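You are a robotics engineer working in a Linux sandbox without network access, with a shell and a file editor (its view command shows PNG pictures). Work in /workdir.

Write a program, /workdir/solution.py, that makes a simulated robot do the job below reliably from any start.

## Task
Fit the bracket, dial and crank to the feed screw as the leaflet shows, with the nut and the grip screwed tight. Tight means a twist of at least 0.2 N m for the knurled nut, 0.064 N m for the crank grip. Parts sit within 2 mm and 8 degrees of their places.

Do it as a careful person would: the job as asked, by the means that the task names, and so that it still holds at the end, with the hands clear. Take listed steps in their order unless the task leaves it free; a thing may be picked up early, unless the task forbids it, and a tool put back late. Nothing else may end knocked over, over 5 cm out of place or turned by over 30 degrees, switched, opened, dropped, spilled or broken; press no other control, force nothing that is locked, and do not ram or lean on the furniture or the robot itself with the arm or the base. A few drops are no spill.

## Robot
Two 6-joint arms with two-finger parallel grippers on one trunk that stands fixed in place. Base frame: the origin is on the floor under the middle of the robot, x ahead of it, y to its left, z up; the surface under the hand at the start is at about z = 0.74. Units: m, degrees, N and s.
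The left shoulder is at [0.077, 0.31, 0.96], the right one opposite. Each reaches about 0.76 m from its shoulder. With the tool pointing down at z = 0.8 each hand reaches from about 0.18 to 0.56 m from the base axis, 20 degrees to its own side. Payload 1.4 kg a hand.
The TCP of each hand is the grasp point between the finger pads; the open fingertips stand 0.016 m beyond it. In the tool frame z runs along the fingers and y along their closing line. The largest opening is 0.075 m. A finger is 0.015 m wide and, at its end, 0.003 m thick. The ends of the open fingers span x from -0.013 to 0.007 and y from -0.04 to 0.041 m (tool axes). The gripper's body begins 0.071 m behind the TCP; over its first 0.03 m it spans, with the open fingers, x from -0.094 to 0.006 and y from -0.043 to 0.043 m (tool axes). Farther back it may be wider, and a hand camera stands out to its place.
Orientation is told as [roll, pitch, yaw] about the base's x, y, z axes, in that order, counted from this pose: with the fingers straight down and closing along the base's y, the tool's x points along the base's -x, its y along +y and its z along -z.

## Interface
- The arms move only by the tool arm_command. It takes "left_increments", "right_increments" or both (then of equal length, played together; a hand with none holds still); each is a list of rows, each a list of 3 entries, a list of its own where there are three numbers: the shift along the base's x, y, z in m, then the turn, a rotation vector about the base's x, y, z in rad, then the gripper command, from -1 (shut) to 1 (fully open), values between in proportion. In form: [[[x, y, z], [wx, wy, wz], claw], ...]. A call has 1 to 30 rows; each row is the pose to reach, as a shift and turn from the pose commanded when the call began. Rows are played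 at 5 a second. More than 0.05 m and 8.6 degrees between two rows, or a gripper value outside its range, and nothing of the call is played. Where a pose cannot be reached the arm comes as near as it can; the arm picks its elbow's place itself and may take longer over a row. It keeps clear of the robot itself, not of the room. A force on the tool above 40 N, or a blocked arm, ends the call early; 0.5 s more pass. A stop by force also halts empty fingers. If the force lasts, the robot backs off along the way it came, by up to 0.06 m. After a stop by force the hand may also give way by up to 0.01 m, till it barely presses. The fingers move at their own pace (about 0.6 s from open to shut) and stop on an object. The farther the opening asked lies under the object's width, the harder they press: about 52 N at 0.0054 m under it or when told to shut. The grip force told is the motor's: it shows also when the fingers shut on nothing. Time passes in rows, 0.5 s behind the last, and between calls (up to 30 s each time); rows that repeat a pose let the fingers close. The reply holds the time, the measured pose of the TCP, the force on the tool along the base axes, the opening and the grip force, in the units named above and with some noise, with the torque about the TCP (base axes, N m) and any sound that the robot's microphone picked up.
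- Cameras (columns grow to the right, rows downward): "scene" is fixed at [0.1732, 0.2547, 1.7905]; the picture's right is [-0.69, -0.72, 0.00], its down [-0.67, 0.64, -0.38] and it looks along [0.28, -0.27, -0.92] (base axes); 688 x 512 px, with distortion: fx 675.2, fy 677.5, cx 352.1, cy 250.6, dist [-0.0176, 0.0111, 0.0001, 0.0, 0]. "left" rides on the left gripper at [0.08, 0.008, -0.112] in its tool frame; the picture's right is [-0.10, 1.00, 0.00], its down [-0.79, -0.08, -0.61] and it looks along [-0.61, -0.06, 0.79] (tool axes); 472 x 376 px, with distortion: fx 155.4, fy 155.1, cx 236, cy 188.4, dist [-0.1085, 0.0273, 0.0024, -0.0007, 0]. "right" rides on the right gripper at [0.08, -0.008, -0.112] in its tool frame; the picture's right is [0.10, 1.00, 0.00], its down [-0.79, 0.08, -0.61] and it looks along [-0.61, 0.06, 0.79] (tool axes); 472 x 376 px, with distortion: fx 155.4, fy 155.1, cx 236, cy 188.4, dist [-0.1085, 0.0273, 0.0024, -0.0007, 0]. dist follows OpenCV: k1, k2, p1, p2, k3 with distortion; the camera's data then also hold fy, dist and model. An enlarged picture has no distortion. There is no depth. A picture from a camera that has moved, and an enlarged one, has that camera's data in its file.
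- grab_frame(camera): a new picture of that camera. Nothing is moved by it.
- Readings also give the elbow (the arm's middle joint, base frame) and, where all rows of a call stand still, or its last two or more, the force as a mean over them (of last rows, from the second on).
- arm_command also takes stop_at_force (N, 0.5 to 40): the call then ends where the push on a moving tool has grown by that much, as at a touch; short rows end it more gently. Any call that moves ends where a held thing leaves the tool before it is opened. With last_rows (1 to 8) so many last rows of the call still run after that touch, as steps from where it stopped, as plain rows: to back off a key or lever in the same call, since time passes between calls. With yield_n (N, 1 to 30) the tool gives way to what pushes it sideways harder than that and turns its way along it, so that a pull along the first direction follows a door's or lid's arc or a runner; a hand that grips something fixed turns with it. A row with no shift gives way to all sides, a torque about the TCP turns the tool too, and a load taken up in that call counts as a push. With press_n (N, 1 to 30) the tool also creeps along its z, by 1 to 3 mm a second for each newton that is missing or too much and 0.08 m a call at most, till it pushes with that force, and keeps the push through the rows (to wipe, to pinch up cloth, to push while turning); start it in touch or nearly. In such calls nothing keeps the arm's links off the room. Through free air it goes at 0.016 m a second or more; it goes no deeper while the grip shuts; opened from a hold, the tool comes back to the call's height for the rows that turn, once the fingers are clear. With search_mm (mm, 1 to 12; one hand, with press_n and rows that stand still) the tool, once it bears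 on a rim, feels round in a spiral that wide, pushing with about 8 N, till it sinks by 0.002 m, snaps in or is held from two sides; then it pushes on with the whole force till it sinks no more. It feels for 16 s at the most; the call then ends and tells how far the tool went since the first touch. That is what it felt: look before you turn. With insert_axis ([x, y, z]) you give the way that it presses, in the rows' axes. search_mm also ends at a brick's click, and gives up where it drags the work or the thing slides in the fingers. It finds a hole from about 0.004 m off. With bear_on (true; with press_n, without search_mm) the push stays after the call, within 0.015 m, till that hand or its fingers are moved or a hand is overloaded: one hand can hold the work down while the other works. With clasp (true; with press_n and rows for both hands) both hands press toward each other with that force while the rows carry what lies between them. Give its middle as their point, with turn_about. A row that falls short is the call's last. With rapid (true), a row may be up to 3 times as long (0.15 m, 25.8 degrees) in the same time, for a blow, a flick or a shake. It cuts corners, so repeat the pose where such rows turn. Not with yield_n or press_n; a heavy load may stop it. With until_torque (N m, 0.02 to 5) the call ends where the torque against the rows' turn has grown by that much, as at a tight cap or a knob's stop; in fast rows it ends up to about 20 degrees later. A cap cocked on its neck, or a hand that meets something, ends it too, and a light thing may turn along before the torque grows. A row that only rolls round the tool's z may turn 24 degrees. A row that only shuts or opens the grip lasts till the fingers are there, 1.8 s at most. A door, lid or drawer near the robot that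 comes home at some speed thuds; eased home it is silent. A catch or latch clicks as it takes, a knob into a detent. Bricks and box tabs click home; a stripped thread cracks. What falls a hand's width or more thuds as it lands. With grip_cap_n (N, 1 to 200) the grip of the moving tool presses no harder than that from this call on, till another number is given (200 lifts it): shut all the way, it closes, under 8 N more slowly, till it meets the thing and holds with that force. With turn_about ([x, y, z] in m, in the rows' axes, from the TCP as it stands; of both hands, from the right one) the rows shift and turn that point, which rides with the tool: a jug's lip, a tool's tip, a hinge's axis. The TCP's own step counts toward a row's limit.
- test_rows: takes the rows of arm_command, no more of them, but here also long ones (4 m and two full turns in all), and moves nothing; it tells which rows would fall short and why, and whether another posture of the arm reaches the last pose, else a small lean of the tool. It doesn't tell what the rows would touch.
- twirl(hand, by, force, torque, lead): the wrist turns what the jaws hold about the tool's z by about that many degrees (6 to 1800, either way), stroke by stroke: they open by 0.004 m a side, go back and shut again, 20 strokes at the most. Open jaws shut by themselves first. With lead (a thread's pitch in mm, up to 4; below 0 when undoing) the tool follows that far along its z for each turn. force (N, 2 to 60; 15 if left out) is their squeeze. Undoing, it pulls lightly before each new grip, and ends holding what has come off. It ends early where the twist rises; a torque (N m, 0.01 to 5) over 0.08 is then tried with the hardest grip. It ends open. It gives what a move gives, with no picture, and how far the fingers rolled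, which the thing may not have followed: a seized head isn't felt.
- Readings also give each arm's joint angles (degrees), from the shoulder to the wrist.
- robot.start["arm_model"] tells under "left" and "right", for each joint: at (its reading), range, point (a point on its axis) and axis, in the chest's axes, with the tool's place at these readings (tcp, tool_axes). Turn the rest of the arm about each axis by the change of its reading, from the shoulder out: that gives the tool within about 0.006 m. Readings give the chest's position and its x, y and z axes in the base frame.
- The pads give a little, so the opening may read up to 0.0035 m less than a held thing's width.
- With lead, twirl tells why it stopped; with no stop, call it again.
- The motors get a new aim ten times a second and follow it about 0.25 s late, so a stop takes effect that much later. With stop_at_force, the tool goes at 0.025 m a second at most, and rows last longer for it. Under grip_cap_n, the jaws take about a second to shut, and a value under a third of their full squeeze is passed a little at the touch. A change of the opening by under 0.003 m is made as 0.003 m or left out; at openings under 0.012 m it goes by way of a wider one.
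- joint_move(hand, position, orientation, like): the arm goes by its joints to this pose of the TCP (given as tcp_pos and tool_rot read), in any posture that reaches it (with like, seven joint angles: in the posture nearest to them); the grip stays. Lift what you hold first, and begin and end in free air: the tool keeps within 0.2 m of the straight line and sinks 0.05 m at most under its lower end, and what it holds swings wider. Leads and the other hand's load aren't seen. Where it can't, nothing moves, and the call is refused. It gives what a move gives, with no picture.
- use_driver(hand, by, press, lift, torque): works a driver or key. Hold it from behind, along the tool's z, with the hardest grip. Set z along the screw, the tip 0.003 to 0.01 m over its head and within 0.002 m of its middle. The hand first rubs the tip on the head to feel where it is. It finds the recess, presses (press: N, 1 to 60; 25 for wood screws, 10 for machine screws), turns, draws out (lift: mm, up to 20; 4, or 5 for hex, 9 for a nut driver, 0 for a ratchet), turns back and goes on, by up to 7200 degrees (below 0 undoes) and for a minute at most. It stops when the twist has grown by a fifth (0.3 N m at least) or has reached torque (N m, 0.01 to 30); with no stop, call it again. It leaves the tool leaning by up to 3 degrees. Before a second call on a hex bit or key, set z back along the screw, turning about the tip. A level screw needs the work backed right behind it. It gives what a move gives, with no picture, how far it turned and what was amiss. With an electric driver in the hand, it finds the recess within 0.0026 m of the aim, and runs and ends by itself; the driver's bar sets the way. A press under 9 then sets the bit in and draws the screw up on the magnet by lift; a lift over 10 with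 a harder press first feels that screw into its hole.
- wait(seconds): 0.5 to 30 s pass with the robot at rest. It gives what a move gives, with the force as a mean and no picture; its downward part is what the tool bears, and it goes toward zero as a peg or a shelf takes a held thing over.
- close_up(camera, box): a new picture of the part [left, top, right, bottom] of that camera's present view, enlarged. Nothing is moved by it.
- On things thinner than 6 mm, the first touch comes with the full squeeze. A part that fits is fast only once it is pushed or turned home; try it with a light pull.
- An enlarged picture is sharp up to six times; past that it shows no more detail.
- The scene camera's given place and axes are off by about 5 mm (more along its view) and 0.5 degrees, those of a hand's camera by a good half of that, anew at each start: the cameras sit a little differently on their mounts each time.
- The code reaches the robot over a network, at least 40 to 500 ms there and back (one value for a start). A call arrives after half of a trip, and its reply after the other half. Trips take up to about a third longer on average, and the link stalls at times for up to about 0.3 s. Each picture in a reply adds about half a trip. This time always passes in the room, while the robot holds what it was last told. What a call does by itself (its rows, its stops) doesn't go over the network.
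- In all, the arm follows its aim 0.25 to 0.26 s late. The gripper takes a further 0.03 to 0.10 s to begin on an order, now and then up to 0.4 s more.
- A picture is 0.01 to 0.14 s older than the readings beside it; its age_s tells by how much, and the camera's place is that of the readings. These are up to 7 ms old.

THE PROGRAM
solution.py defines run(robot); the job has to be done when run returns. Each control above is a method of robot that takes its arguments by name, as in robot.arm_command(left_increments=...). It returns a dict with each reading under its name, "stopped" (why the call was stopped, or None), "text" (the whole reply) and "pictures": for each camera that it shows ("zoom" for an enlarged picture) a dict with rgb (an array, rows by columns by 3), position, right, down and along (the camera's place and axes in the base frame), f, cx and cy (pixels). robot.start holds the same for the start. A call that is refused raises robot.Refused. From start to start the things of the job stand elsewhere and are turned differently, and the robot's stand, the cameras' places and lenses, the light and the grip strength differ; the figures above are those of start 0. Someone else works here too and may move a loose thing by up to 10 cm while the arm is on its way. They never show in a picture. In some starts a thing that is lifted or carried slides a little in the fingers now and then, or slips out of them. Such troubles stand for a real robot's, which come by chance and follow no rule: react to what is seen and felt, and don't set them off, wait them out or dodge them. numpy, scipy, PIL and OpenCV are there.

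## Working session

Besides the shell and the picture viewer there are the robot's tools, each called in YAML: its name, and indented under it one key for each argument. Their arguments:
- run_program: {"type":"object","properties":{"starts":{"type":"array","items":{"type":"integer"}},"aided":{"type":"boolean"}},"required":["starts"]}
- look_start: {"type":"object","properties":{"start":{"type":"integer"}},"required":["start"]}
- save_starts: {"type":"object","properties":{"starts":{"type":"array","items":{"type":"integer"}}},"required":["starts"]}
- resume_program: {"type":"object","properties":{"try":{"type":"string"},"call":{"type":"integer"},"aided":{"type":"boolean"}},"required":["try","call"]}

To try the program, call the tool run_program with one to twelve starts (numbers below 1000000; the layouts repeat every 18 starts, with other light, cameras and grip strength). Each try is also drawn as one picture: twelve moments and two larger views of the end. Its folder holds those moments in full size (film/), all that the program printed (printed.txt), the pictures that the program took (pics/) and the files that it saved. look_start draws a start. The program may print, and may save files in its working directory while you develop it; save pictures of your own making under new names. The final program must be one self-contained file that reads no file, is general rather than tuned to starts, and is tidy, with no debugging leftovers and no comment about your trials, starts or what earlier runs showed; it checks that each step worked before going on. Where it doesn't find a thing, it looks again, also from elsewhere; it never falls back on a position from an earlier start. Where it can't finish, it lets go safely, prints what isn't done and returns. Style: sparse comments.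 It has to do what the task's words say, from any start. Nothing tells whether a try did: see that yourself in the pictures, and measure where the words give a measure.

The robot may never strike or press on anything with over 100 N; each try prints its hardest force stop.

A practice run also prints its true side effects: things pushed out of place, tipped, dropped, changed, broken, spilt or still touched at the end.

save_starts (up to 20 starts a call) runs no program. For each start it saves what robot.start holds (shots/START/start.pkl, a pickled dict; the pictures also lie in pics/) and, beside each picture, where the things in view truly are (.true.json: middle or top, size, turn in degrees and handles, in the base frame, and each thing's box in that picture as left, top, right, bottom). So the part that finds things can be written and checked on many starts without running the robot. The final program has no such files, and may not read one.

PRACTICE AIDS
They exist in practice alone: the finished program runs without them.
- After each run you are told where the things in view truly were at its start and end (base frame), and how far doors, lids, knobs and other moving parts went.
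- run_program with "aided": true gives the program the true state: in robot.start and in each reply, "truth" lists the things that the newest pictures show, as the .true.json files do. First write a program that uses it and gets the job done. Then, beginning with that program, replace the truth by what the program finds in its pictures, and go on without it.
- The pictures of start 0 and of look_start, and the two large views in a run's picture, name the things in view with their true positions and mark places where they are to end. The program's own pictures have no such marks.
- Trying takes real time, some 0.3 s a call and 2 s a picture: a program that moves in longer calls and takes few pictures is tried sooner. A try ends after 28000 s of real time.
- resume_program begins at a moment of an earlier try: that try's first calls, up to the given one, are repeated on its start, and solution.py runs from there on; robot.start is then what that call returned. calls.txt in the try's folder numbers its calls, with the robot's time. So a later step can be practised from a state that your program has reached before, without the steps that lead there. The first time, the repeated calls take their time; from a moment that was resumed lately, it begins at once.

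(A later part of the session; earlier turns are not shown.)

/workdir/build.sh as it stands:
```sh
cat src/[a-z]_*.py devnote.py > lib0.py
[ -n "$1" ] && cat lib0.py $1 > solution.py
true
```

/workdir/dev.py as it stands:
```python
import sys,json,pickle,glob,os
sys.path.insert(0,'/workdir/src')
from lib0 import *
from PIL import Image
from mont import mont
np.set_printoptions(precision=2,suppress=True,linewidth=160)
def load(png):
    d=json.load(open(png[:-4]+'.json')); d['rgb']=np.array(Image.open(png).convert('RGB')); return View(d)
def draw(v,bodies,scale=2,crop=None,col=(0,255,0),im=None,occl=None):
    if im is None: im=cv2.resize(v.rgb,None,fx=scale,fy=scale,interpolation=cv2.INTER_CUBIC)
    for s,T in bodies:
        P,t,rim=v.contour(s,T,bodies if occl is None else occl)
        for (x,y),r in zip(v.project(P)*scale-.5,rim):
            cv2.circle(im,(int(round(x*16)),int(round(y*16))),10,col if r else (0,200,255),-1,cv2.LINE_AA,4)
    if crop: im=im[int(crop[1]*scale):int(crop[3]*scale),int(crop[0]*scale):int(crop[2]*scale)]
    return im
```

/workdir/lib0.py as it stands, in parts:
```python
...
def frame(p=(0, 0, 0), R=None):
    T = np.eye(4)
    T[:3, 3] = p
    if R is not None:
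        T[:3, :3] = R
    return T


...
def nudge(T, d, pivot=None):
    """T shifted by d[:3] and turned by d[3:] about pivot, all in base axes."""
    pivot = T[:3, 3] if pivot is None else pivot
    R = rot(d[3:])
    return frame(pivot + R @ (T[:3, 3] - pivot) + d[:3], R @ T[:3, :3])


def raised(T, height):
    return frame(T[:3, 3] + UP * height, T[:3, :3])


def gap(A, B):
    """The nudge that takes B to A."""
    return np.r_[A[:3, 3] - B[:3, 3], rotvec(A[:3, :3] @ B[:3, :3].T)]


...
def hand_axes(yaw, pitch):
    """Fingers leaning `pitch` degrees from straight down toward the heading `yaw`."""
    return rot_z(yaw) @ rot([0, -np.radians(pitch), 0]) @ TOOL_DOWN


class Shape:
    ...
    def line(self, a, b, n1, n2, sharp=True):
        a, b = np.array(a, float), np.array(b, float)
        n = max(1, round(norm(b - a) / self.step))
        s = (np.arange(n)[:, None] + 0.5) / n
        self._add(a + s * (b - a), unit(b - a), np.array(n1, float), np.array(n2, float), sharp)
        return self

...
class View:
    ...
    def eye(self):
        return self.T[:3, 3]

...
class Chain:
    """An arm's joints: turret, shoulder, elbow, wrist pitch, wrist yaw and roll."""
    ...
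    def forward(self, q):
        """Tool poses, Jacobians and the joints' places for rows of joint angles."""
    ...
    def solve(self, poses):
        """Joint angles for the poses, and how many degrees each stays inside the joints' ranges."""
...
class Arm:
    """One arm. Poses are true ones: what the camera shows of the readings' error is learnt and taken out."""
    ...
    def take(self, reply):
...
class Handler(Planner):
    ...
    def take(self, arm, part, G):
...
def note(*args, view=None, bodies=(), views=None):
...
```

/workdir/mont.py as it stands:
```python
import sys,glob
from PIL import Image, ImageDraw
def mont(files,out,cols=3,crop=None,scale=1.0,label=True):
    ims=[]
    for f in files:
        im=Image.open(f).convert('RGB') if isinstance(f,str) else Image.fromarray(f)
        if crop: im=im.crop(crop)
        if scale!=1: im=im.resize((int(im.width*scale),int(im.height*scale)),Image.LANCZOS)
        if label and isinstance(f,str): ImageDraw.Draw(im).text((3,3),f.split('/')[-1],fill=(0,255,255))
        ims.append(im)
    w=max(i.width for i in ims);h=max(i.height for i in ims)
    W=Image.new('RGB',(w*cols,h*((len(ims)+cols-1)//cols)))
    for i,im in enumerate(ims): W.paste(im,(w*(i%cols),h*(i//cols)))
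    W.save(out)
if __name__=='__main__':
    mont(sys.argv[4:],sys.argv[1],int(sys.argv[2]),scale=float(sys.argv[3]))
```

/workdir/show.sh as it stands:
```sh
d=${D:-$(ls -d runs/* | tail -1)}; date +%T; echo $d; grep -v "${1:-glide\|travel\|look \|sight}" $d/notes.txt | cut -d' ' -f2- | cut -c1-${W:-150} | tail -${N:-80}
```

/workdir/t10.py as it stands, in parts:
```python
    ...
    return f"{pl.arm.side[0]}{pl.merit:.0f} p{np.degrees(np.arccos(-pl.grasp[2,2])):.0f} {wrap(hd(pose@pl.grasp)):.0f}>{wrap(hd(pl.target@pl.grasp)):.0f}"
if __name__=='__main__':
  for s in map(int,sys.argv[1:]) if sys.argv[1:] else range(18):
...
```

```bash
cd /workdir; grep -A48 "PLAN bracket" runs/027_start41/notes.txt | cut -d' ' -f2- | cut -c1-110; sed -n 100,103p runs/027_start41/calls.txt | cut -c1-300; python mont.py /tmp/m.png 3 0.6 runs/027_start36/dbg/{127,128}.jpg runs/027_start41/dbg/{158,038,039}.jpg runs/027_start37/dbg/015.jpg
```

```text
PLAN bracket  left 11.2 pitch 52.0 -45.0 -5.808
travel right [290.0 -430.0 1030.0] 0
travel left [434.4 37.5 814.5] 0
look left 0.647 [3.3 -0.2 -1.6 0.6 -0.0 0.2] #50
measure bracket 0 (0.809) [-142.1 17.2 0.0] 0.014 55.0 #51
moved [-0.8 0.4 0.0 0.0 0.0 0.0]
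  glide 0.052 [-2.3 -0.2 -3.8 -0.0 0.7 0.2] [-0.3 -0.6 3.1]
  glide 0.044 [-0.9 -0.3 -3.5 -0.1 0.2 0.2] [0.5 0.7 3.1]
  glide 0.036 [0.2 0.8 -3.7 0.0 0.3 0.1] [0.5 0.1 2.2]
  glide 0.029 [1.1 -0.1 -4.1 -0.0 -0.4 -0.2] [-1.9 2.5 3.2]
  glide 0.027 [0.7 -0.6 -2.6 0.0 -0.4 -0.3] [-2.8 1.6 2.4]
  glide 0.025 [-1.3 -0.4 -0.2 0.3 0.0 -0.3] [0.1 -0.4 2.2]
  glide 0.024 [0.4 0.9 0.2 0.3 0.2 -0.2] [1.2 0.0 2.0]
held 0.778 [0.1 -0.5 -0.4 0.1 0.1 -0.0] at [-142.1 16.8 -1.0] 0.094 #52
width 43.5 23.5
held 0.813 [0.7 0.3 0.6 0.0 0.1 0.0] at [-145.4 18.5 20.5] 1.569 #53
grasp miss [1.3 -0.1 0.4 0.2 0.6 0.2]
travel left [574.5 19.9 981.7] 0
look left 0.804 [-1.5 1.6 -0.7 0.4 0.1 -0.1] #54
watch 88 1.555 0.962 0.272
travel right [599.5 -148.7 955.5] 0
look right 0.661 [2.1 1.5 -0.2 0.2 -0.5 0.1] #55
  sight 0.886 [0.2 -0.0 0.8]
  sight 0.784 [-0.0 -0.1 -0.5]
held 0.637 [0.3 0.2 -1.1 0.0 0.1 0.0] at [-4.8 2.8 198.5] 2.255 #56 #57
   TRUE screw bracket [-5.0 2.0 208.0] foot/top [197.0 220.0] tilt 2 yaw 92.0
  glide 0.221 [0.8 -1.6 -1.1 -0.6 -0.1 0.2] [1.5 -2.0 -0.5]
  glide 0.216 [-0.5 -0.1 -2.1 -0.1 0.3 -0.1] [0.6 0.0 0.3]
  glide 0.216 [-3.5 0.0 -2.1 0.1 0.5 -0.3] [-8.2 4.9 -3.6]
  glide 0.214 [-1.5 0.6 0.1 -0.0 0.2 -0.2] [3.7 -2.1 -0.5]
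  glide 0.211 [0.1 -0.2 2.7 -0.2 -0.1 -0.2] [5.6 -2.7 -0.8]
  sight 0.829 [0.8 1.2 1.8]
  sight 0.798 [0.1 -0.0 -0.6]
held 0.666 [-0.4 -1.3 -0.9 -0.0 -0.3 -0.0] at [-0.7 -1.0 182.8] 0.216 #58 #59
   TRUE screw bracket [-1.0 -1.0 193.0] foot/top [182.0 203.0] tilt 0 yaw 93.0
  glide 0.215 [-1.1 1.7 -0.4 0.1 0.6 -0.3] [-3.2 0.8 -4.2]
  glide 0.219 [-2.2 2.5 -4.2 0.3 0.8 -0.1] [2.8 -2.6 -1.8]
  glide 0.215 [0.1 0.9 -0.1 0.2 -0.0 0.2] [5.6 -5.1 -1.4]
  sight 0.870 [1.1 2.7 2.3]
  sight 0.915 [0.1 -0.1 -0.6]
held 0.606 [-0.5 -1.4 -0.6 0.0 0.4 -0.0] at [-0.5 -2.5 186.3] 0.429 #60 #61
   TRUE screw bracket [-1.0 -3.0 196.0] foot/top [186.0 206.0] tilt 0 yaw 92.0
  glide 0.213 [1.6 0.4 2.4 0.0 -0.7 0.1] [8.1 -4.7 -1.7]
  glide 0.214 [0.3 0.3 0.9 0.1 -0.5 -0.0] [-2.9 0.9 -4.4]
  glide 0.212 [2.6 -0.2 3.3 -0.1 -0.8 0.0] [3.7 -3.1 -2.2]
  glide 0.212 [2.7 -1.2 2.7 0.0 -0.5 -0.0] [8.2 -5.8 -1.8]
  sight 0.874 [1.2 2.2 2.7]
  sight 0.810 [0.2 -0.0 -0.6]
held 0.669 [-0.2 0.6 -0.5 0.1 0.5 -0.0] at [-3.1 1.8 183.4] 0.980 #62 #63
100 109.9 s arm_command
101 109.9 s close_up
102 110.0 s close_up
103 111.1 s arm_command
```

View /tmp/m.png

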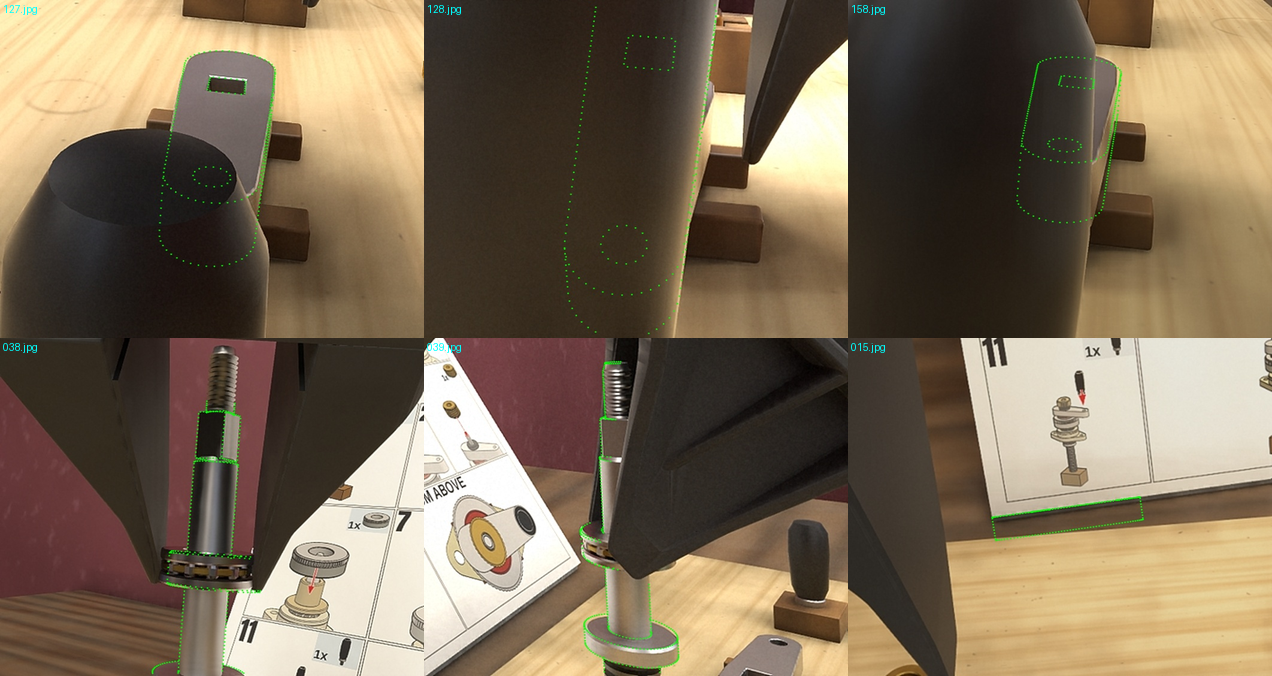

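```bash
cd /workdir && cat > e19.py <<'E'
def run(robot):
    arms=[Arm(robot,'left'),Arm(robot,'right')]
    cmd=[a.read.copy() for a in arms];log=[]
    rng=np.random.default_rng(1)
    def go(paths,tag,hold=1):
        kw={}
        for k,(a,p) in enumerate(zip(arms,paths)):
            p=list(p)+list(p[-1:])*hold
            kw[a.side+'_increments']=[[d[:3].tolist(),d[3:].tolist(),1.0] for d in (gap(T,cmd[k]) for T in p)]
            cmd[k]=p[-1]
        r=robot.arm_command(**kw)
        for a in arms:a.take(r)
        if r['stopped'] or any('reach' in k for k in r): print(tag,r['stopped'],[v for k,v in r.items() if 'reach' in k])
        log.append((tag,[(c.copy(),a.read,a.q,a.force,a.moment) for c,a in zip(cmd,arms)]))
    for tag,(x,y,z,h) in enumerate([(.57,.2,.97,-10),(.42,.25,.9,-35)]):
        goal=[frame([x,y*a.sign,z],hand_axes(h*a.sign,48)) for a in arms]
        q0=[a.chain.solve([c,g])[0] for a,c,g in zip(arms,cmd,goal)]
        go([a.chain.forward(np.linspace(*q,25))[0] for a,q in zip(arms,q0)],tag)
        q=[x[1].copy() for x in q0];mid=[x.copy() for x in q];sg=[np.ones(6),np.ones(6)]
        size=np.radians([.2,.3,.4,.6,.6,.6])
        for n in range(90):
            for k in (0,1):
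                flip=(rng.random(6)<.15)|((q[k]-mid[k])*sg[k]>5*size)
                sg[k]=np.where(flip,-sg[k],sg[k])
                q[k]=q[k]+sg[k]*size*rng.uniform(.1,1.5 if n<60 else 4,6)
            go([a.chain.forward(x[None])[0] for a,x in zip(arms,q)],tag,hold=1 if n%2 else 0)
    pickle.dump((log,[a.chain.__dict__ for a in arms]),open('fr.pkl','wb'))
E
sh build.sh e19.py
```

```text
(no output)
```

run_program:
  starts: [36,41,46]

```text
start 36: the program ran to its end; ended at 197 s after 182 calls; force stops 0; side effects: none; picture: runs/028_start36/film.png
truly, at the start (base frame, m): thrust race middle [0.365, 0.025, 0.766], turned -90.0 degrees; thrust race middle [0.365, 0.085, 0.766], turned -90.0 degrees; screw bracket middle [0.44, 0.041, 0.765], turned 139.0 degrees; dial hub middle [0.365, 0.239, 0.768], turned -8.0 degrees; graduated dial middle [0.541, 0.21, 0.764], turned -85.0 degrees; fibre washer middle [0.365, -0.195, 0.764], turned -90.0 degrees; crank arm middle [0.48, -0.249, 0.768], turned -90.0 degrees; black washer middle [0.365, -0.26, 0.764], turned -90.0 degrees; knurled nut middle [0.556, -0.176, 0.763], turned -171.0 degrees; crank grip middle [0.48, -0.355, 0.788], turned -90.0 degrees
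truly, at the end (base frame, m): thrust race middle [0.365, 0.025, 0.766], turned -90.0 degrees; thrust race middle [0.365, 0.085, 0.766], turned -90.0 degrees; screw bracket middle [0.44, 0.041, 0.765], turned 139.0 degrees; dial hub middle [0.365, 0.239, 0.768], turned -8.0 degrees; graduated dial middle [0.541, 0.21, 0.764], turned -85.0 degrees; fibre washer middle [0.365, -0.195, 0.764], turned -90.0 degrees; crank arm middle [0.48, -0.249, 0.768], turned -90.0 degrees; black washer middle [0.365, -0.26, 0.764], turned -90.0 degrees; knurled nut middle [0.556, -0.176, 0.763], turned -171.0 degrees; crank grip middle [0.48, -0.355, 0.788], turned -90.0 degrees; feed screw middle [0.48, -0.085, 0.845], turned -90.0 degrees; feed screw board middle [0.445, -0.085, 0.758], turned -90.0 degrees; leaflet middle [0.728, -0.051, 0.873], turned -90.0 degrees

start 41: the program ran to its end; ended at 170 s after 182 calls; force stops 0; side effects: none; picture: runs/028_start41/film.png
truly, at the start (base frame, m): thrust race middle [0.465, 0.125, 0.766], turned -90.0 degrees; thrust race middle [0.465, 0.185, 0.766], turned -90.0 degrees; screw bracket middle [0.439, 0.032, 0.765], turned 53.0 degrees; dial hub middle [0.626, 0.231, 0.768], turned -4.0 degrees; graduated dial middle [0.472, 0.302, 0.764], turned 38.0 degrees; fibre washer middle [0.465, -0.095, 0.764], turned -90.0 degrees; crank arm middle [0.58, -0.149, 0.768], turned -90.0 degrees; black washer middle [0.465, -0.16, 0.764], turned -90.0 degrees; knurled nut middle [0.434, -0.309, 0.763], turned 101.0 degrees; crank grip middle [0.58, -0.255, 0.788], turned -90.0 degrees
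truly, at the end (base frame, m): thrust race middle [0.465, 0.125, 0.766], turned -90.0 degrees; thrust race middle [0.465, 0.185, 0.766], turned -90.0 degrees; screw bracket middle [0.439, 0.032, 0.765], turned 53.0 degrees; dial hub middle [0.626, 0.231, 0.768], turned -4.0 degrees; graduated dial middle [0.472, 0.302, 0.764], turned 38.0 degrees; fibre washer middle [0.465, -0.095, 0.764], turned -90.0 degrees; crank arm middle [0.58, -0.149, 0.768], turned -90.0 degrees; black washer middle [0.465, -0.16, 0.764], turned -90.0 degrees; knurled nut middle [0.434, -0.309, 0.763], turned 101.0 degrees; crank grip middle [0.58, -0.255, 0.788], turned -90.0 degrees; feed screw middle [0.58, 0.015, 0.845], turned -90.0 degrees; feed screw board middle [0.545, 0.015, 0.758], turned -90.0 degrees; leaflet middle [0.815, -0.097, 0.873], turned -89.0 degrees

start 46: the program ran to its end; ended at 184 s after 182 calls; force stops 0; side effects: none; picture: runs/028_start46/film.png
truly, at the start (base frame, m): thrust race middle [0.465, 0.025, 0.766], turned -90.0 degrees; thrust race middle [0.465, 0.085, 0.766], turned -90.0 degrees; screw bracket middle [0.395, -0.065, 0.761], turned 95.0 degrees; dial hub middle [0.599, 0.207, 0.768], turned -16.0 degrees; graduated dial middle [0.503, 0.201, 0.764], turned 172.0 degrees; fibre washer middle [0.465, -0.195, 0.764], turned -90.0 degrees; crank arm middle [0.58, -0.249, 0.768], turned -90.0 degrees; black washer middle [0.465, -0.26, 0.764], turned -90.0 degrees; knurled nut middle [0.528, -0.477, 0.747], turned 59.0 degrees; crank grip middle [0.58, -0.355, 0.788], turned -90.0 degrees; feed screw middle [0.58, -0.085, 0.845], turned -90.0 degrees; feed screw board middle [0.545, -0.085, 0.758], turned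 -90.0 degrees
truly, at the end (base frame, m): thrust race middle [0.465, 0.025, 0.766], turned -90.0 degrees; thrust race middle [0.465, 0.085, 0.766], turned -90.0 degrees; screw bracket middle [0.395, -0.065, 0.761], turned 95.0 degrees; dial hub middle [0.599, 0.207, 0.768], turned -16.0 degrees; graduated dial middle [0.503, 0.201, 0.764], turned 172.0 degrees; fibre washer middle [0.465, -0.195, 0.764], turned -90.0 degrees; crank arm middle [0.58, -0.249, 0.768], turned -90.0 degrees; black washer middle [0.465, -0.26, 0.764], turned -90.0 degrees; knurled nut middle [0.528, -0.477, 0.747], turned 59.0 degrees; crank grip middle [0.58, -0.355, 0.788], turned -90.0 degrees; feed screw board middle [0.545, -0.085, 0.758], turned -90.0 degrees; feed screw middle [0.58, -0.085, 0.845], turned -90.0 degrees
```

```bash
cd /workdir && cat runs/028*/printed.txt | head; cat > t18.py <<'E'
from dev import *
def data(run):
    log,ch=pickle.load(open(f'runs/{run}/fr.pkl','rb'));out=[]
    for k in (0,1):
        c=Chain.__new__(Chain);c.__dict__.update(ch[k])
        for tag in (0,1):
            L=[l[1][k] for l in log if l[0]==tag]
            qc=c.solve([l[0] for l in L])[0];qm=c.solve([l[1] for l in L])[0];qr=np.array([l[2] for l in L])
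            J=c.forward(qm)[1];tau=np.einsum('nij,ni->nj',J,np.array([np.r_[l[3],l[4]] for l in L]))
            out.append((c,np.degrees(qc),np.degrees(qm),np.degrees(qr),tau))
    return out
if __name__=='__main__':
    im=np.full((6*150,1200,3),255,np.uint8)
    for col,(run,i) in enumerate([('028_start41',0),('028_start36',3)]):
        c,qc,qm,qr,tau=data(run)[i];print(np.abs(qm-qr).max(0))
        for j in range(6):
            lo,hi=qc[:,j].min()-.3,qc[:,j].max()+.3;off=np.mean(qc[:,j]-qm[:,j])
            for y,cl in ((qc[:,j],(0,0,255)),(qm[:,j]+off,(255,0,0))):
                P=np.c_[col*600+10+np.arange(len(y))*6.4,150*j+148-(y-lo)/(hi-lo)*146]
                cv2.polylines(im,[(P*16).astype(np.int32)],False,cl,1,cv2.LINE_AA,4)
            cv2.putText(im,f'j{j} span {hi-lo:.1f} off {off:.2f}',(col*600+10,150*j+12),0,.4,(0,0,0))
    Image.fromarray(im).save('/tmp/m.png')
    for run in ('028_start41','028_start36','028_start46'):
        for c,qc,qm,qr,tau in data(run):
            e=qc-qm;d=np.diff(qm,axis=0);e=e[1:];t=tau[1:]
            up=[e[d[:,j]>.12,j] for j in range(6)];dn=[e[d[:,j]<-.12,j] for j in range(6)]
            print(run[-2:],'half',np.array([(u.mean()-v.mean())/2 for u,v in zip(up,dn)]),'sd',np.array([(u.std()+v.std())/2 for u,v in zip(up,dn)]),'mid',np.array([(u.mean()+v.mean())/2 for u,v in zip(up,dn)]))
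            print('    k',np.array([np.polyfit(e[:,j],t[:,j],1)[0] for j in range(6)]),'res deg',np.array([np.std(e[:,j]-np.polyval(np.polyfit(t[:,j],e[:,j],1),t[:,j])) for j in range(6)]))
E
python t18.py
```

```text
[0.13 0.15 0.18 0.15 0.13 0.09]
[0.1  0.11 0.13 0.18 0.13 0.11]
41 half [ 0.02  0.21 -0.02  0.66  0.44  0.64] sd [0.13 0.2  0.35 0.39 0.18 0.17] mid [ 0.02 -0.01 -0.01 -0.08 -0.01  0.03]
    k [ 0.09 -1.26 -0.47 -0.27 -0.05 -0.08] res deg [0.13 0.25 0.35 0.72 0.44 0.38]
41 half [0.06 0.04 0.11 0.58 0.47 0.59] sd [0.17 0.16 0.24 0.4  0.24 0.21] mid [-0.12 -0.03  0.1  -0.06 -0.17 -0.09]
    k [-0.27 -0.32 -0.94 -0.24 -0.02 -0.1 ] res deg [0.18 0.18 0.25 0.66 0.49 0.48]
41 half [0.03 0.25 0.08 0.56 0.44 0.55] sd [0.1  0.17 0.26 0.4  0.2  0.19] mid [-0.09 -0.13  0.01  0.08 -0.06 -0.01]
    k [-0.96 -0.78 -1.1   0.14 -0.06 -0.07] res deg [0.1  0.27 0.26 0.61 0.45 0.38]
41 half [0.01 0.13 0.04 0.55 0.56 0.59] sd [0.13 0.15 0.22 0.38 0.24 0.2 ] mid [-0.23  0.   -0.02  0.02 -0.2  -0.13]
    k [-0.07 -0.75 -0.91 -0.22 -0.04 -0.06] res deg [0.13 0.2  0.21 0.6  0.56 0.54]
36 half [0.03 0.23 0.01 0.67 0.57 0.48] sd [0.08 0.13 0.25 0.39 0.2  0.15] mid [-0.    0.03 -0.14  0.1   0.06  0.01]
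    k [-0.62 -1.5  -0.91 -0.22 -0.07 -0.07] res deg [0.08 0.23 0.24 0.72 0.53 0.33]
36 half [0.02 0.13 0.05 0.65 0.6  0.47] sd [0.09 0.1  0.15 0.45 0.24 0.16] mid [-0.06 -0.01  0.04 -0.11 -0.03 -0.07]
    k [-0.57 -0.89 -2.07 -0.31  0.01 -0.09] res deg [0.09 0.16 0.15 0.66 0.58 0.42]
36 half [0.   0.28 0.04 0.58 0.44 0.54] sd [0.06 0.11 0.24 0.31 0.24 0.15] mid [-0.06 -0.03 -0.08  0.06 -0.05 -0.02]
    k [-0.39 -1.32 -1.29  0.37 -0.03 -0.08] res deg [0.06 0.24 0.23 0.56 0.49 0.35]
36 half [0.02 0.16 0.07 0.57 0.58 0.57] sd [0.09 0.1  0.14 0.25 0.23 0.17] mid [-0.15 -0.01 -0.01  0.02 -0.12 -0.09]
    k [-0.42 -0.98 -2.18 -0.18 -0.04 -0.07] res deg [0.1  0.16 0.15 0.56 0.57 0.49]
46 half [0.02 0.24 0.05 0.58 0.45 0.48] sd [0.09 0.13 0.26 0.34 0.21 0.19] mid [-0.06  0.04 -0.08 -0.09 -0.08 -0.02]
    k [-0.46 -1.55 -0.86 -0.3  -0.06 -0.07] res deg [0.09 0.23 0.27 0.63 0.46 0.34]
46 half [0.01 0.13 0.04 0.56 0.5  0.45] sd [0.12 0.13 0.18 0.39 0.23 0.2 ] mid [-0.16  0.03 -0.04 -0.09 -0.18 -0.11]
    k [ 0.12 -0.83 -1.47 -0.31 -0.03 -0.08] res deg [0.11 0.19 0.2  0.59 0.5  0.43]
46 half [0.04 0.25 0.01 0.62 0.45 0.56] sd [0.09 0.18 0.23 0.32 0.21 0.18] mid [-0.01 -0.08  0.01 -0.09 -0.03  0.04]
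    k [-0.69 -1.14  0.07  0.22 -0.04 -0.08] res deg [0.1  0.25 0.24 0.64 0.47 0.36]
46 half [0.04 0.13 0.09 0.59 0.51 0.57] sd [0.13 0.1  0.19 0.39 0.28 0.18] mid [-0.16 -0.03  0.02 -0.05 -0.2  -0.03]
    k [-0.18 -1.37 -1.44 -0.04 -0.04 -0.07] res deg [0.14 0.15 0.19 0.64 0.54 0.5 ]
```

View /tmp/m.png

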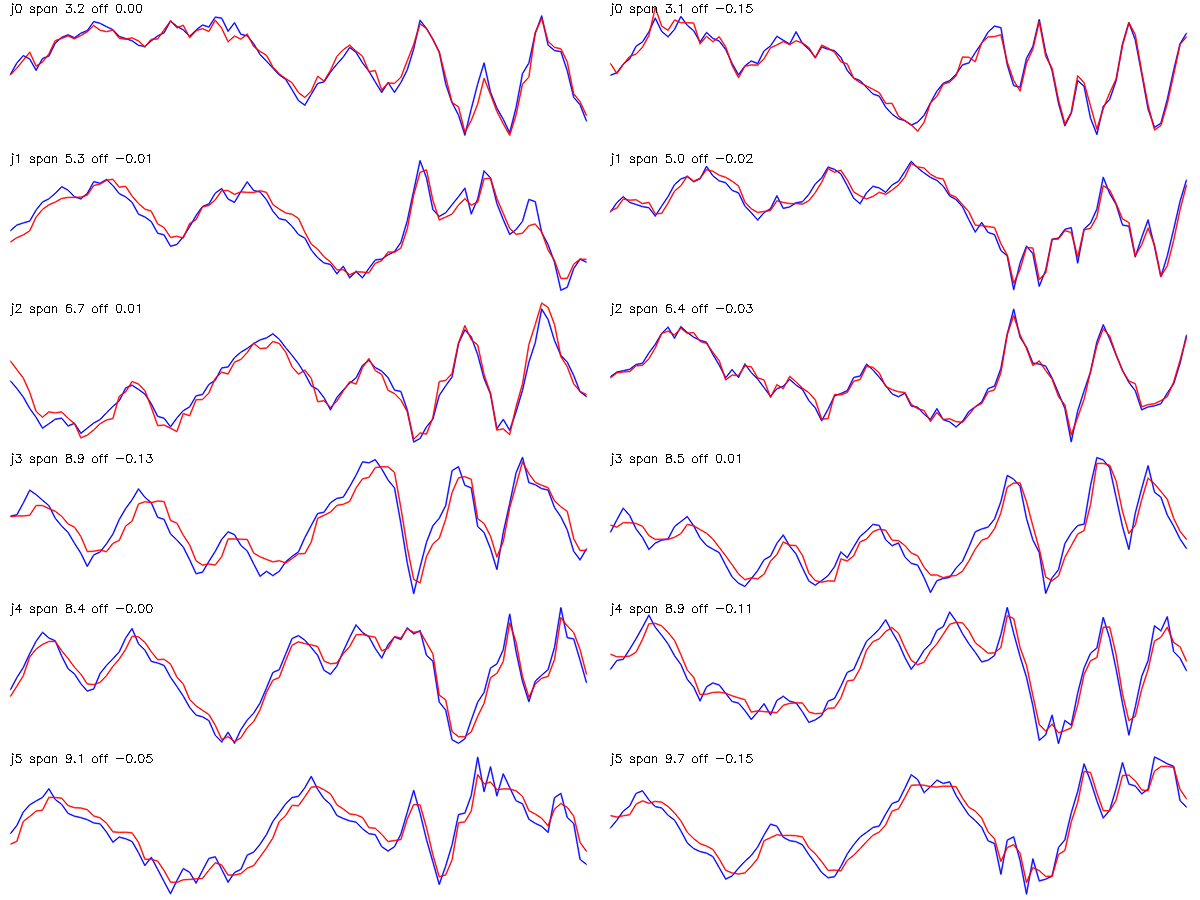

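```bash
cd /workdir && cat > t19.py <<'E'
from dev import *
for run in ('028_start41','028_start36'):
    log,ch=pickle.load(open(f'runs/{run}/fr.pkl','rb'))
    for k,tag in ((0,0),(1,1)):
        L=[l[1][k] for l in log if l[0]==tag]
        e=np.array([gap(l[0],l[1]) for l in L])*[1e3,1e3,1e3,57.3,57.3,57.3];dc=np.array([gap(b[0],a[0]) for a,b in zip(L,L[1:])])*[1e3,1e3,1e3,57.3,57.3,57.3]
        print(run,k,tag,'mean',e.mean(0),'sd hold0',e[1:61:2].std(0),'hold1',e[2:61:2].std(0),'step',dc[:60].std(0))
        c=Chain.__new__(Chain);c.__dict__.update(ch[k]);qc=c.solve([l[0] for l in L])[0];qm=c.solve([l[1] for l in L])[0]
        E=np.degrees(qc-qm);D=np.degrees(np.diff(qc,axis=0))
        for j in range(3):
            A=np.c_[E[:-1],D];w=np.linalg.lstsq(A,E[1:,j],rcond=None)[0];print('  j',j,w,(E[1:,j]-A@w).std())
        for j in range(3):
            A=np.c_[e[:-1,:3],dc];w=np.linalg.lstsq(A,e[1:,j],rcond=None)[0];print('  x',j,w,(e[1:,j]-A@w).std())
E
python t19.py; cat > e20.py <<'E'
def run(robot):
    a=Arm(robot,'left');cmd=a.read.copy()
    def go(p,tag):
        nonlocal cmd
        r=a.take(robot.arm_command(left_increments=[[d[:3].tolist(),d[3:].tolist(),1.0] for d in (gap(T,cmd) for T in p)]));cmd=p[-1]
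        show(tag,r)
    def show(tag,r):
        q=a.chain.solve([cmd,a.read])[0]
        note(tag,round(r['time'],1),gap(cmd,a.read),np.round(np.degrees(q[0]-q[1]),2).tolist())
    g=frame([.57,.02,.98],hand_axes(-10,50))
    go(list(a.chain.forward(np.linspace(*a.chain.solve([cmd,g])[0],25))[0]),'arrive')
    for i in range(4): show('wait',a.take(robot.wait(seconds=.5)))
    for i in range(3): go([cmd],'still')
    go([cmd]*8,'still8')
    for d in ([0,0,-.006],[0,0,-.006],[.003,0,0],[-.003,0,0],[0,.002,0],[0,0,.006]):
        go([nudge(cmd,np.r_[d,0,0,0])],str(d))
        show('wait',a.take(robot.wait(seconds=.5)))
        show('wait',a.take(robot.wait(seconds=1)))
        go([cmd],'still');go([cmd]*6,'still6')
    for n in range(5): go([raised(cmd,-.001*(k+1)) for k in range(6)],'slow')
E
sh build.sh e20.py
```

```text
028_start41 0 0 mean [ 0.36 -0.07  0.37  0.01 -0.13 -0.04] sd hold0 [2.24 1.71 2.18 0.49 0.63 0.63] hold1 [2.12 1.59 1.96 0.47 0.59 0.54] step [2.36 2.55 3.86 0.5  0.7  0.7 ]
  j 0 [ 0.6  -0.    0.03  0.01 -0.04  0.03  0.15 -0.02  0.   -0.01 -0.   -0.  ] 0.09342014279438887
  j 1 [ 0.17  0.47 -0.09  0.    0.01  0.    0.02  0.35  0.07 -0.01 -0.02  0.  ] 0.14014668332951152
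  j 2 [-0.11 -0.22  0.42 -0.08 -0.16  0.03 -0.17 -0.05  0.08  0.02  0.11 -0.04] 0.25516578057016126
  x 0 [ 0.55 -0.08 -0.07 -0.18  0.09 -0.31 -0.65 -2.83 -0.27] 1.0937403103445211
  x 1 [ 0.01  0.6  -0.02  0.01  0.07  0.    0.72  0.12  0.42] 0.7902451276991913
  x 2 [ 0.05  0.07  0.34 -0.44  0.07  0.06 -0.76 -2.34 -0.28] 1.14582019272778
028_start41 1 1 mean [ 0.19 -0.93  0.25  0.06 -0.07  0.04] sd hold0 [2.   1.46 1.75 0.41 0.59 0.6 ] hold1 [1.89 1.23 1.75 0.36 0.63 0.56] step [3.08 1.76 3.06 0.48 0.78 0.63]
  j 0 [ 0.83 -0.07 -0.02  0.01  0.    0.02  0.11 -0.   -0.03 -0.    0.04 -0.02] 0.13030670762984006
  j 1 [ 0.04  0.44  0.04  0.01 -0.03 -0.01 -0.03  0.24 -0.04  0.03 -0.03  0.01] 0.13368977912687258
  j 2 [ 0.03  0.2   0.22  0.01 -0.02  0.07 -0.13 -0.08  0.15 -0.03  0.02 -0.02] 0.17834348924306986
  x 0 [ 0.58 -0.07 -0.13  0.22  0.02 -0.29  0.31 -1.27 -0.23] 0.8475938421101172
  x 1 [-0.1   0.54  0.01 -0.02 -0.03 -0.02  1.04 -0.12  0.44] 0.8440198936822045
  x 2 [ 0.02 -0.15  0.43 -0.06  0.03 -0.09  0.49 -1.43 -0.28] 1.0502493584529078
028_start36 0 0 mean [ 0.43  0.24  0.61  0.07 -0.08  0.02] sd hold0 [2.17 1.6  2.63 0.44 0.69 0.64] hold1 [1.83 1.62 2.43 0.42 0.55 0.53] step [2.36 2.55 3.86 0.5  0.7  0.7 ]
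  j 0 [ 0.16 -0.04  0.04  0.02  0.03 -0.03  0.14  0.   -0.   -0.01  0.    0.  ] 0.06764837651311133
  j 1 [ 0.01  0.58  0.05 -0.01 -0.01  0.02 -0.04  0.37  0.01  0.02  0.03 -0.02] 0.11106666245099663
  j 2 [-0.14 -0.21  0.29  0.02 -0.06 -0.02 -0.04 -0.05  0.14 -0.07 -0.02  0.05] 0.20681361737892076
  x 0 [ 0.56  0.   -0.03 -0.16  0.02 -0.26 -0.27 -2.67 -0.04] 0.8909431706108393
  x 1 [ 0.06  0.48 -0.04  0.02 -0.    0.02  1.08  0.31  0.73] 0.6534414130472271
  x 2 [ 0.02  0.07  0.5  -0.57  0.05  0.05 -0.48 -2.82 -0.19] 1.058883146668084
028_start36 1 1 mean [ 0.26 -0.71  0.34 -0.   -0.1   0.03] sd hold0 [2.02 1.44 1.6  0.43 0.58 0.61] hold1 [2.1  1.19 1.77 0.36 0.63 0.56] step [3.08 1.76 3.06 0.48 0.78 0.63]
  j 0 [ 0.77 -0.03  0.03  0.03 -0.07  0.03  0.06  0.03  0.   -0.02  0.02  0.  ] 0.1000882223178221
  j 1 [-0.03  0.36 -0.13 -0.01 -0.    0.04 -0.06  0.23  0.02  0.02 -0.02 -0.  ] 0.1027845596963301
  j 2 [ 0.17 -0.1   0.07  0.04  0.   -0.03  0.01  0.02  0.16 -0.05 -0.    0.02] 0.12565543190522924
  x 0 [ 0.57 -0.1  -0.11  0.13  0.01 -0.21  0.11 -1.39 -0.31] 0.8912737477812125
  x 1 [-0.03  0.57 -0.03 -0.04 -0.08 -0.12  1.41 -0.52  0.43] 0.6795584405803995
  x 2 [ 0.12 -0.06  0.28 -0.1  -0.02  0.03  0.37 -1.18 -0.11] 0.8702675194690498
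```

run_program:
  starts: [41]

```text
start 41: the program ran to its end; ended at 58 s after 44 calls; force stops 0; side effects: none; picture: runs/029_start41/film.png
truly, at the start (base frame, m): thrust race middle [0.465, 0.125, 0.766], turned -90.0 degrees; thrust race middle [0.465, 0.185, 0.766], turned -90.0 degrees; screw bracket middle [0.439, 0.032, 0.765], turned 53.0 degrees; dial hub middle [0.626, 0.231, 0.768], turned -4.0 degrees; graduated dial middle [0.472, 0.302, 0.764], turned 38.0 degrees; fibre washer middle [0.465, -0.095, 0.764], turned -90.0 degrees; crank arm middle [0.58, -0.149, 0.768], turned -90.0 degrees; black washer middle [0.465, -0.16, 0.764], turned -90.0 degrees; knurled nut middle [0.434, -0.309, 0.763], turned 101.0 degrees; crank grip middle [0.58, -0.255, 0.788], turned -90.0 degrees
truly, at the end (base frame, m): thrust race middle [0.465, 0.125, 0.766], turned -90.0 degrees; thrust race middle [0.465, 0.185, 0.766], turned -90.0 degrees; screw bracket middle [0.439, 0.032, 0.765], turned 53.0 degrees; dial hub middle [0.626, 0.231, 0.768], turned -4.0 degrees; graduated dial middle [0.472, 0.302, 0.764], turned 38.0 degrees; fibre washer middle [0.465, -0.095, 0.764], turned -90.0 degrees; crank arm middle [0.58, -0.149, 0.768], turned -90.0 degrees; black washer middle [0.465, -0.16, 0.764], turned -90.0 degrees; knurled nut middle [0.434, -0.309, 0.763], turned 101.0 degrees; crank grip middle [0.58, -0.255, 0.788], turned -90.0 degrees; feed screw middle [0.58, 0.015, 0.845], turned -90.0 degrees; feed screw board middle [0.545, 0.015, 0.758], turned -90.0 degrees; leaflet middle [0.815, -0.097, 0.873], turned -89.0 degrees
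```

```bash
cd /workdir && sh show.sh zzz
```

```text
23:58:34
runs/029_start41
arrive 5.600 [5.2 -2.1 4.3 -0.9 -1.1 1.1] (0.040 0.540 -1.170 -0.450 0.760 0.970)
wait 6.600 [3.6 -0.8 3.2 -0.6 -0.6 0.7] (-0.080 0.350 -0.880 -0.130 0.300 0.600)
wait 7.700 [3.5 -0.8 3.2 -0.6 -0.6 0.7] (-0.080 0.320 -0.840 -0.150 0.300 0.600)
wait 8.700 [3.4 -0.8 3.1 -0.6 -0.6 0.7] (-0.070 0.300 -0.780 -0.180 0.310 0.610)
wait 9.800 [3.4 -0.7 3.1 -0.6 -0.6 0.7] (-0.080 0.290 -0.760 -0.200 0.300 0.600)
still 10.6 [3.3 -0.7 3.0 -0.6 -0.6 0.7] (-0.070 0.260 -0.700 -0.230 0.300 0.600)
still 11.3 [3.3 -0.7 3.0 -0.6 -0.5 0.6] (-0.100 0.330 -0.860 -0.060 0.190 0.540)
still 12.1 [3.2 -0.7 3.0 -0.6 -0.5 0.6] (-0.100 0.300 -0.820 -0.070 0.190 0.550)
still8 14.2 [3.1 -0.6 3.0 -0.6 -0.5 0.6] (-0.100 0.270 -0.760 -0.100 0.190 0.540)
[0, 0, -0.006] 15.0 [2.8 -1.6 0.7 -0.6 -0.5 0.5] (-0.000 0.320 -0.330 -0.590 0.190 0.540)
wait 16.1 [2.0 -1.2 0.7 -0.5 -0.3 0.5] (0.030 0.300 -0.420 -0.230 0.280 0.570)
wait 17.6 [2.1 -1.2 0.9 -0.5 -0.3 0.5] (0.030 0.320 -0.500 -0.170 0.280 0.560)
still 18.4 [2.1 -1.3 1.1 -0.5 -0.3 0.5] (0.010 0.300 -0.510 -0.180 0.170 0.540)
still6 20.2 [2.1 -1.2 1.1 -0.5 -0.3 0.5] (-0.000 0.290 -0.480 -0.190 0.160 0.530)
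[0, 0, -0.006] 20.9 [2.6 -0.9 -1.0 -0.5 -0.4 0.6] (-0.040 0.310 0.010 -0.800 0.230 0.550)
wait 22.0 [2.1 -0.5 -1.3 -0.4 -0.2 0.5] (-0.050 0.320 -0.060 -0.530 0.190 0.530)
wait 23.5 [2.1 -0.6 -1.1 -0.5 -0.3 0.5] (-0.030 0.250 0.070 -0.690 0.230 0.520)
still 24.3 [2.1 -0.6 -1.0 -0.5 -0.3 0.5] (-0.030 0.250 0.050 -0.670 0.230 0.520)
still6 26.1 [2.2 -0.6 -0.7 -0.5 -0.3 0.5] (-0.040 0.270 -0.050 -0.590 0.230 0.520)
[0.003, 0, 0] 26.8 [2.1 -0.4 -0.8 -0.4 -0.1 0.4] (-0.080 0.380 -0.320 -0.240 0.100 0.410)
wait 27.9 [1.8 -0.5 -1.0 -0.4 -0.1 0.4] (-0.050 0.320 -0.190 -0.310 0.120 0.430)
wait 29.4 [1.7 -0.5 -1.1 -0.4 -0.1 0.3] (-0.060 0.280 -0.090 -0.390 0.040 0.350)
still 30.2 [1.6 -0.5 -1.1 -0.3 -0.0 0.3] (-0.070 0.340 -0.250 -0.190 0.010 0.380)
still6 32.0 [1.3 -0.8 -1.0 -0.3 -0.0 0.3] (-0.020 0.320 -0.240 -0.170 0.050 0.410)
[-0.003, 0, 0] 32.7 [2.1 -0.5 3.8 -0.7 -0.7 0.5] (-0.060 -0.200 -0.040 -0.560 0.170 0.510)
wait 33.8 [2.4 -0.6 4.1 -0.7 -0.8 0.5] (-0.060 -0.210 -0.050 -0.660 0.200 0.480)
wait 35.3 [2.4 -0.7 4.1 -0.7 -0.8 0.5] (-0.050 -0.190 -0.070 -0.650 0.200 0.490)
still 36.1 [2.4 -0.7 4.1 -0.7 -0.8 0.5] (-0.050 -0.190 -0.070 -0.650 0.200 0.490)
still6 37.9 [2.5 -0.7 4.0 -0.7 -0.7 0.5] (-0.060 -0.090 -0.280 -0.440 0.170 0.510)
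[0, 0.002, 0] 38.6 [2.5 0.1 5.2 -0.8 -0.8 0.4] (-0.160 -0.340 -0.070 -0.550 0.020 0.400)
wait 39.7 [2.8 -0.1 5.5 -0.7 -0.8 0.4] (-0.150 -0.230 -0.310 -0.400 0.050 0.350)
wait 41.2 [2.9 -0.1 5.5 -0.7 -0.8 0.4] (-0.160 -0.210 -0.350 -0.390 0.050 0.340)
still 42.0 [2.9 -0.2 5.4 -0.7 -0.8 0.4] (-0.150 -0.200 -0.350 -0.400 0.060 0.350)
still6 43.8 [2.9 -0.2 5.4 -0.7 -0.8 0.4] (-0.150 -0.200 -0.350 -0.400 0.060 0.350)
[0, 0, 0.006] 44.5 [-0.0 1.9 3.8 -0.2 0.1 0.4] (-0.190 -0.210 -0.580 0.890 -0.040 0.350)
wait 45.6 [0.2 2.3 3.5 -0.2 0.1 0.5] (-0.210 -0.190 -0.550 0.860 0.040 0.350)
wait 47.1 [0.1 2.4 3.2 -0.2 0.1 0.5] (-0.220 -0.220 -0.430 0.770 0.040 0.340)
still 47.9 [-0.0 2.4 3.1 -0.2 0.1 0.5] (-0.210 -0.240 -0.370 0.740 0.050 0.350)
still6 49.6 [-0.0 2.5 2.8 -0.2 0.2 0.5] (-0.230 -0.170 -0.480 0.870 0.010 0.360)
slow 51.4 [0.7 -0.1 0.9 -0.4 -0.2 0.3] (-0.040 -0.120 0.170 -0.360 0.060 0.400)
slow 53.2 [2.2 -1.1 1.9 -0.6 -0.6 0.3] (-0.040 -0.020 0.040 -0.760 0.040 0.350)
slow 54.9 [2.0 -0.5 -0.8 -0.5 -0.4 0.3] (-0.090 0.070 0.370 -0.990 -0.030 0.300)
slow 56.7 [1.1 -0.9 -1.2 -0.4 -0.2 0.2] (-0.010 0.120 0.260 -0.700 0.010 0.360)
slow 58.4 [1.9 -0.8 -1.3 -0.5 -0.3 0.3] (-0.040 0.240 0.150 -0.800 0.080 0.380)
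```

```bash
cd /workdir && cat > t20.py <<'E'
from dev import *
from scipy.optimize import least_squares
sets=[]
for run in ('028_start41','028_start36','028_start46'):
    log,ch=pickle.load(open(f'runs/{run}/fr.pkl','rb'))
    for k in (0,1):
        c=Chain.__new__(Chain);c.__dict__.update(ch[k])
        for tag in (0,1):
            L=[l[1][k] for l in log if l[0]==tag][:61]
            qc=c.solve([l[0] for l in L])[0];qm=c.solve([l[1] for l in L])[0];qr=np.array([l[2] for l in L])
            J=c.forward(qm)[1]
            # blend
            W=np.array([1/.03e-3]*3+[1/np.radians(.03)]*3)
            for i in range(len(qm)):
                A=np.r_[J[i]*W[:,None],np.eye(6)/np.radians(.03)];qm[i]+=np.linalg.lstsq(A,np.r_[np.zeros(6),(qr[i]-qm[i])/np.radians(.03)],rcond=None)[0]
            sets.append((run,k,tag,np.degrees(qc),np.degrees(qm),J))
def pred(p,qc,qm):
    d,r,o=p[:6],p[6:12],p[12:18]
    e=(qc[1:]-qm[:-1]);e=np.clip(e,-d,d)+r*e
    return qc[1:]-e-o
for run,k,tag,qc,qm,J in sets:
    f=least_squares(lambda p:np.r_[(pred(p,qc,qm)-qm[1:]).ravel(),p[6:]*.3],np.r_[.05,.2,.1,.5,.5,.5,np.zeros(12)])
    res=pred(f.x,qc,qm)-qm[1:]
    print(run[-2:],k,tag,'d',f.x[:6],'r',f.x[6:12],'res',res.std(0),'mm',np.einsum('nij,nj->ni',J[1:,:3],np.radians(res)).std(0)*1e3)
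im=np.full((400,1200,3),255,np.uint8)
for row,idx in enumerate(([0,4,8],[1,5,9])):
  for j in range(6):
    for i in idx:
        run,k,tag,qc,qm,J=sets[i]
        for x,y in zip(qc[1:,j]-qm[:-1,j],qc[1:,j]-qm[1:,j]): cv2.circle(im,(int(j*200+100+x*(55 if j>2 else 110)),int(row*200+100-y*(55 if j>2 else 110))),1,[(255,0,0),(0,150,0),(0,0,255)][i//4],-1)
    cv2.line(im,(j*200,row*200+100),(j*200+195,row*200+100),(0,0,0));cv2.line(im,(j*200+100,row*200),(j*200+100,row*200+195),(0,0,0))
Image.fromarray(im).save('/tmp/m.png')
E
python t20.py
```

```text
41 0 0 d [-0.01  0.05 -0.    0.49  0.44  0.62] r [0.25 0.42 0.37 0.26 0.02 0.02] res [0.1  0.1  0.26 0.21 0.14 0.12] mm [0.84 0.75 1.23]
41 0 1 d [0.02 0.01 0.12 0.55 0.24 0.29] r [0.42 0.26 0.13 0.08 0.24 0.27] res [0.1  0.13 0.17 0.19 0.15 0.13] mm [0.85 0.6  0.72]
41 1 0 d [-0.05  0.19 -0.05  0.28  0.45  0.27] r [0.22 0.18 0.24 0.33 0.04 0.3 ] res [0.07 0.11 0.22 0.16 0.15 0.11] mm [0.8  0.53 1.03]
41 1 1 d [0.01 0.14 0.05 0.36 0.32 0.55] r [0.26 0.12 0.07 0.28 0.22 0.04] res [0.1  0.13 0.18 0.22 0.18 0.13] mm [0.77 0.5  1.06]
36 0 0 d [-0.    0.19 -0.12  0.3   0.14  0.45] r [0.19 0.18 0.22 0.36 0.42 0.03] res [0.07 0.09 0.2  0.17 0.13 0.1 ] mm [0.59 0.53 0.76]
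36 0 1 d [0.01 0.09 0.02 0.42 0.69 0.51] r [ 0.06  0.11  0.13  0.27 -0.07 -0.02] res [0.08 0.08 0.13 0.14 0.14 0.11] mm [0.58 0.39 0.55]
36 1 0 d [ 0.    0.18 -0.08  0.23  0.48  0.5 ] r [0.09 0.21 0.21 0.35 0.01 0.04] res [0.06 0.08 0.19 0.16 0.15 0.11] mm [0.58 0.42 0.83]
36 1 1 d [-0.12  0.12  0.1   0.27  0.49  0.36] r [0.18 0.13 0.03 0.31 0.1  0.21] res [0.1  0.07 0.12 0.13 0.14 0.11] mm [0.58 0.51 0.62]
46 0 0 d [-0.05  0.07 -0.    0.28  0.39  0.22] r [0.25 0.39 0.26 0.36 0.07 0.28] res [0.08 0.09 0.18 0.18 0.16 0.12] mm [0.7  0.61 0.95]
46 0 1 d [0.01 0.02 0.02 0.26 0.14 0.26] r [0.12 0.35 0.2  0.35 0.39 0.2 ] res [0.1  0.12 0.17 0.16 0.16 0.12] mm [0.81 0.55 0.77]
46 1 0 d [0.03 0.07 0.07 0.59 0.41 0.62] r [ 0.16  0.42  0.05  0.08  0.09 -0.05] res [0.08 0.1  0.21 0.18 0.16 0.1 ] mm [0.71 0.58 0.83]
46 1 1 d [-0.08  0.16  0.02  0.48  0.68  0.53] r [ 0.21 -0.03  0.23  0.17 -0.08  0.05] res [0.1  0.09 0.14 0.19 0.18 0.14] mm [0.67 0.58 0.7 ]
```

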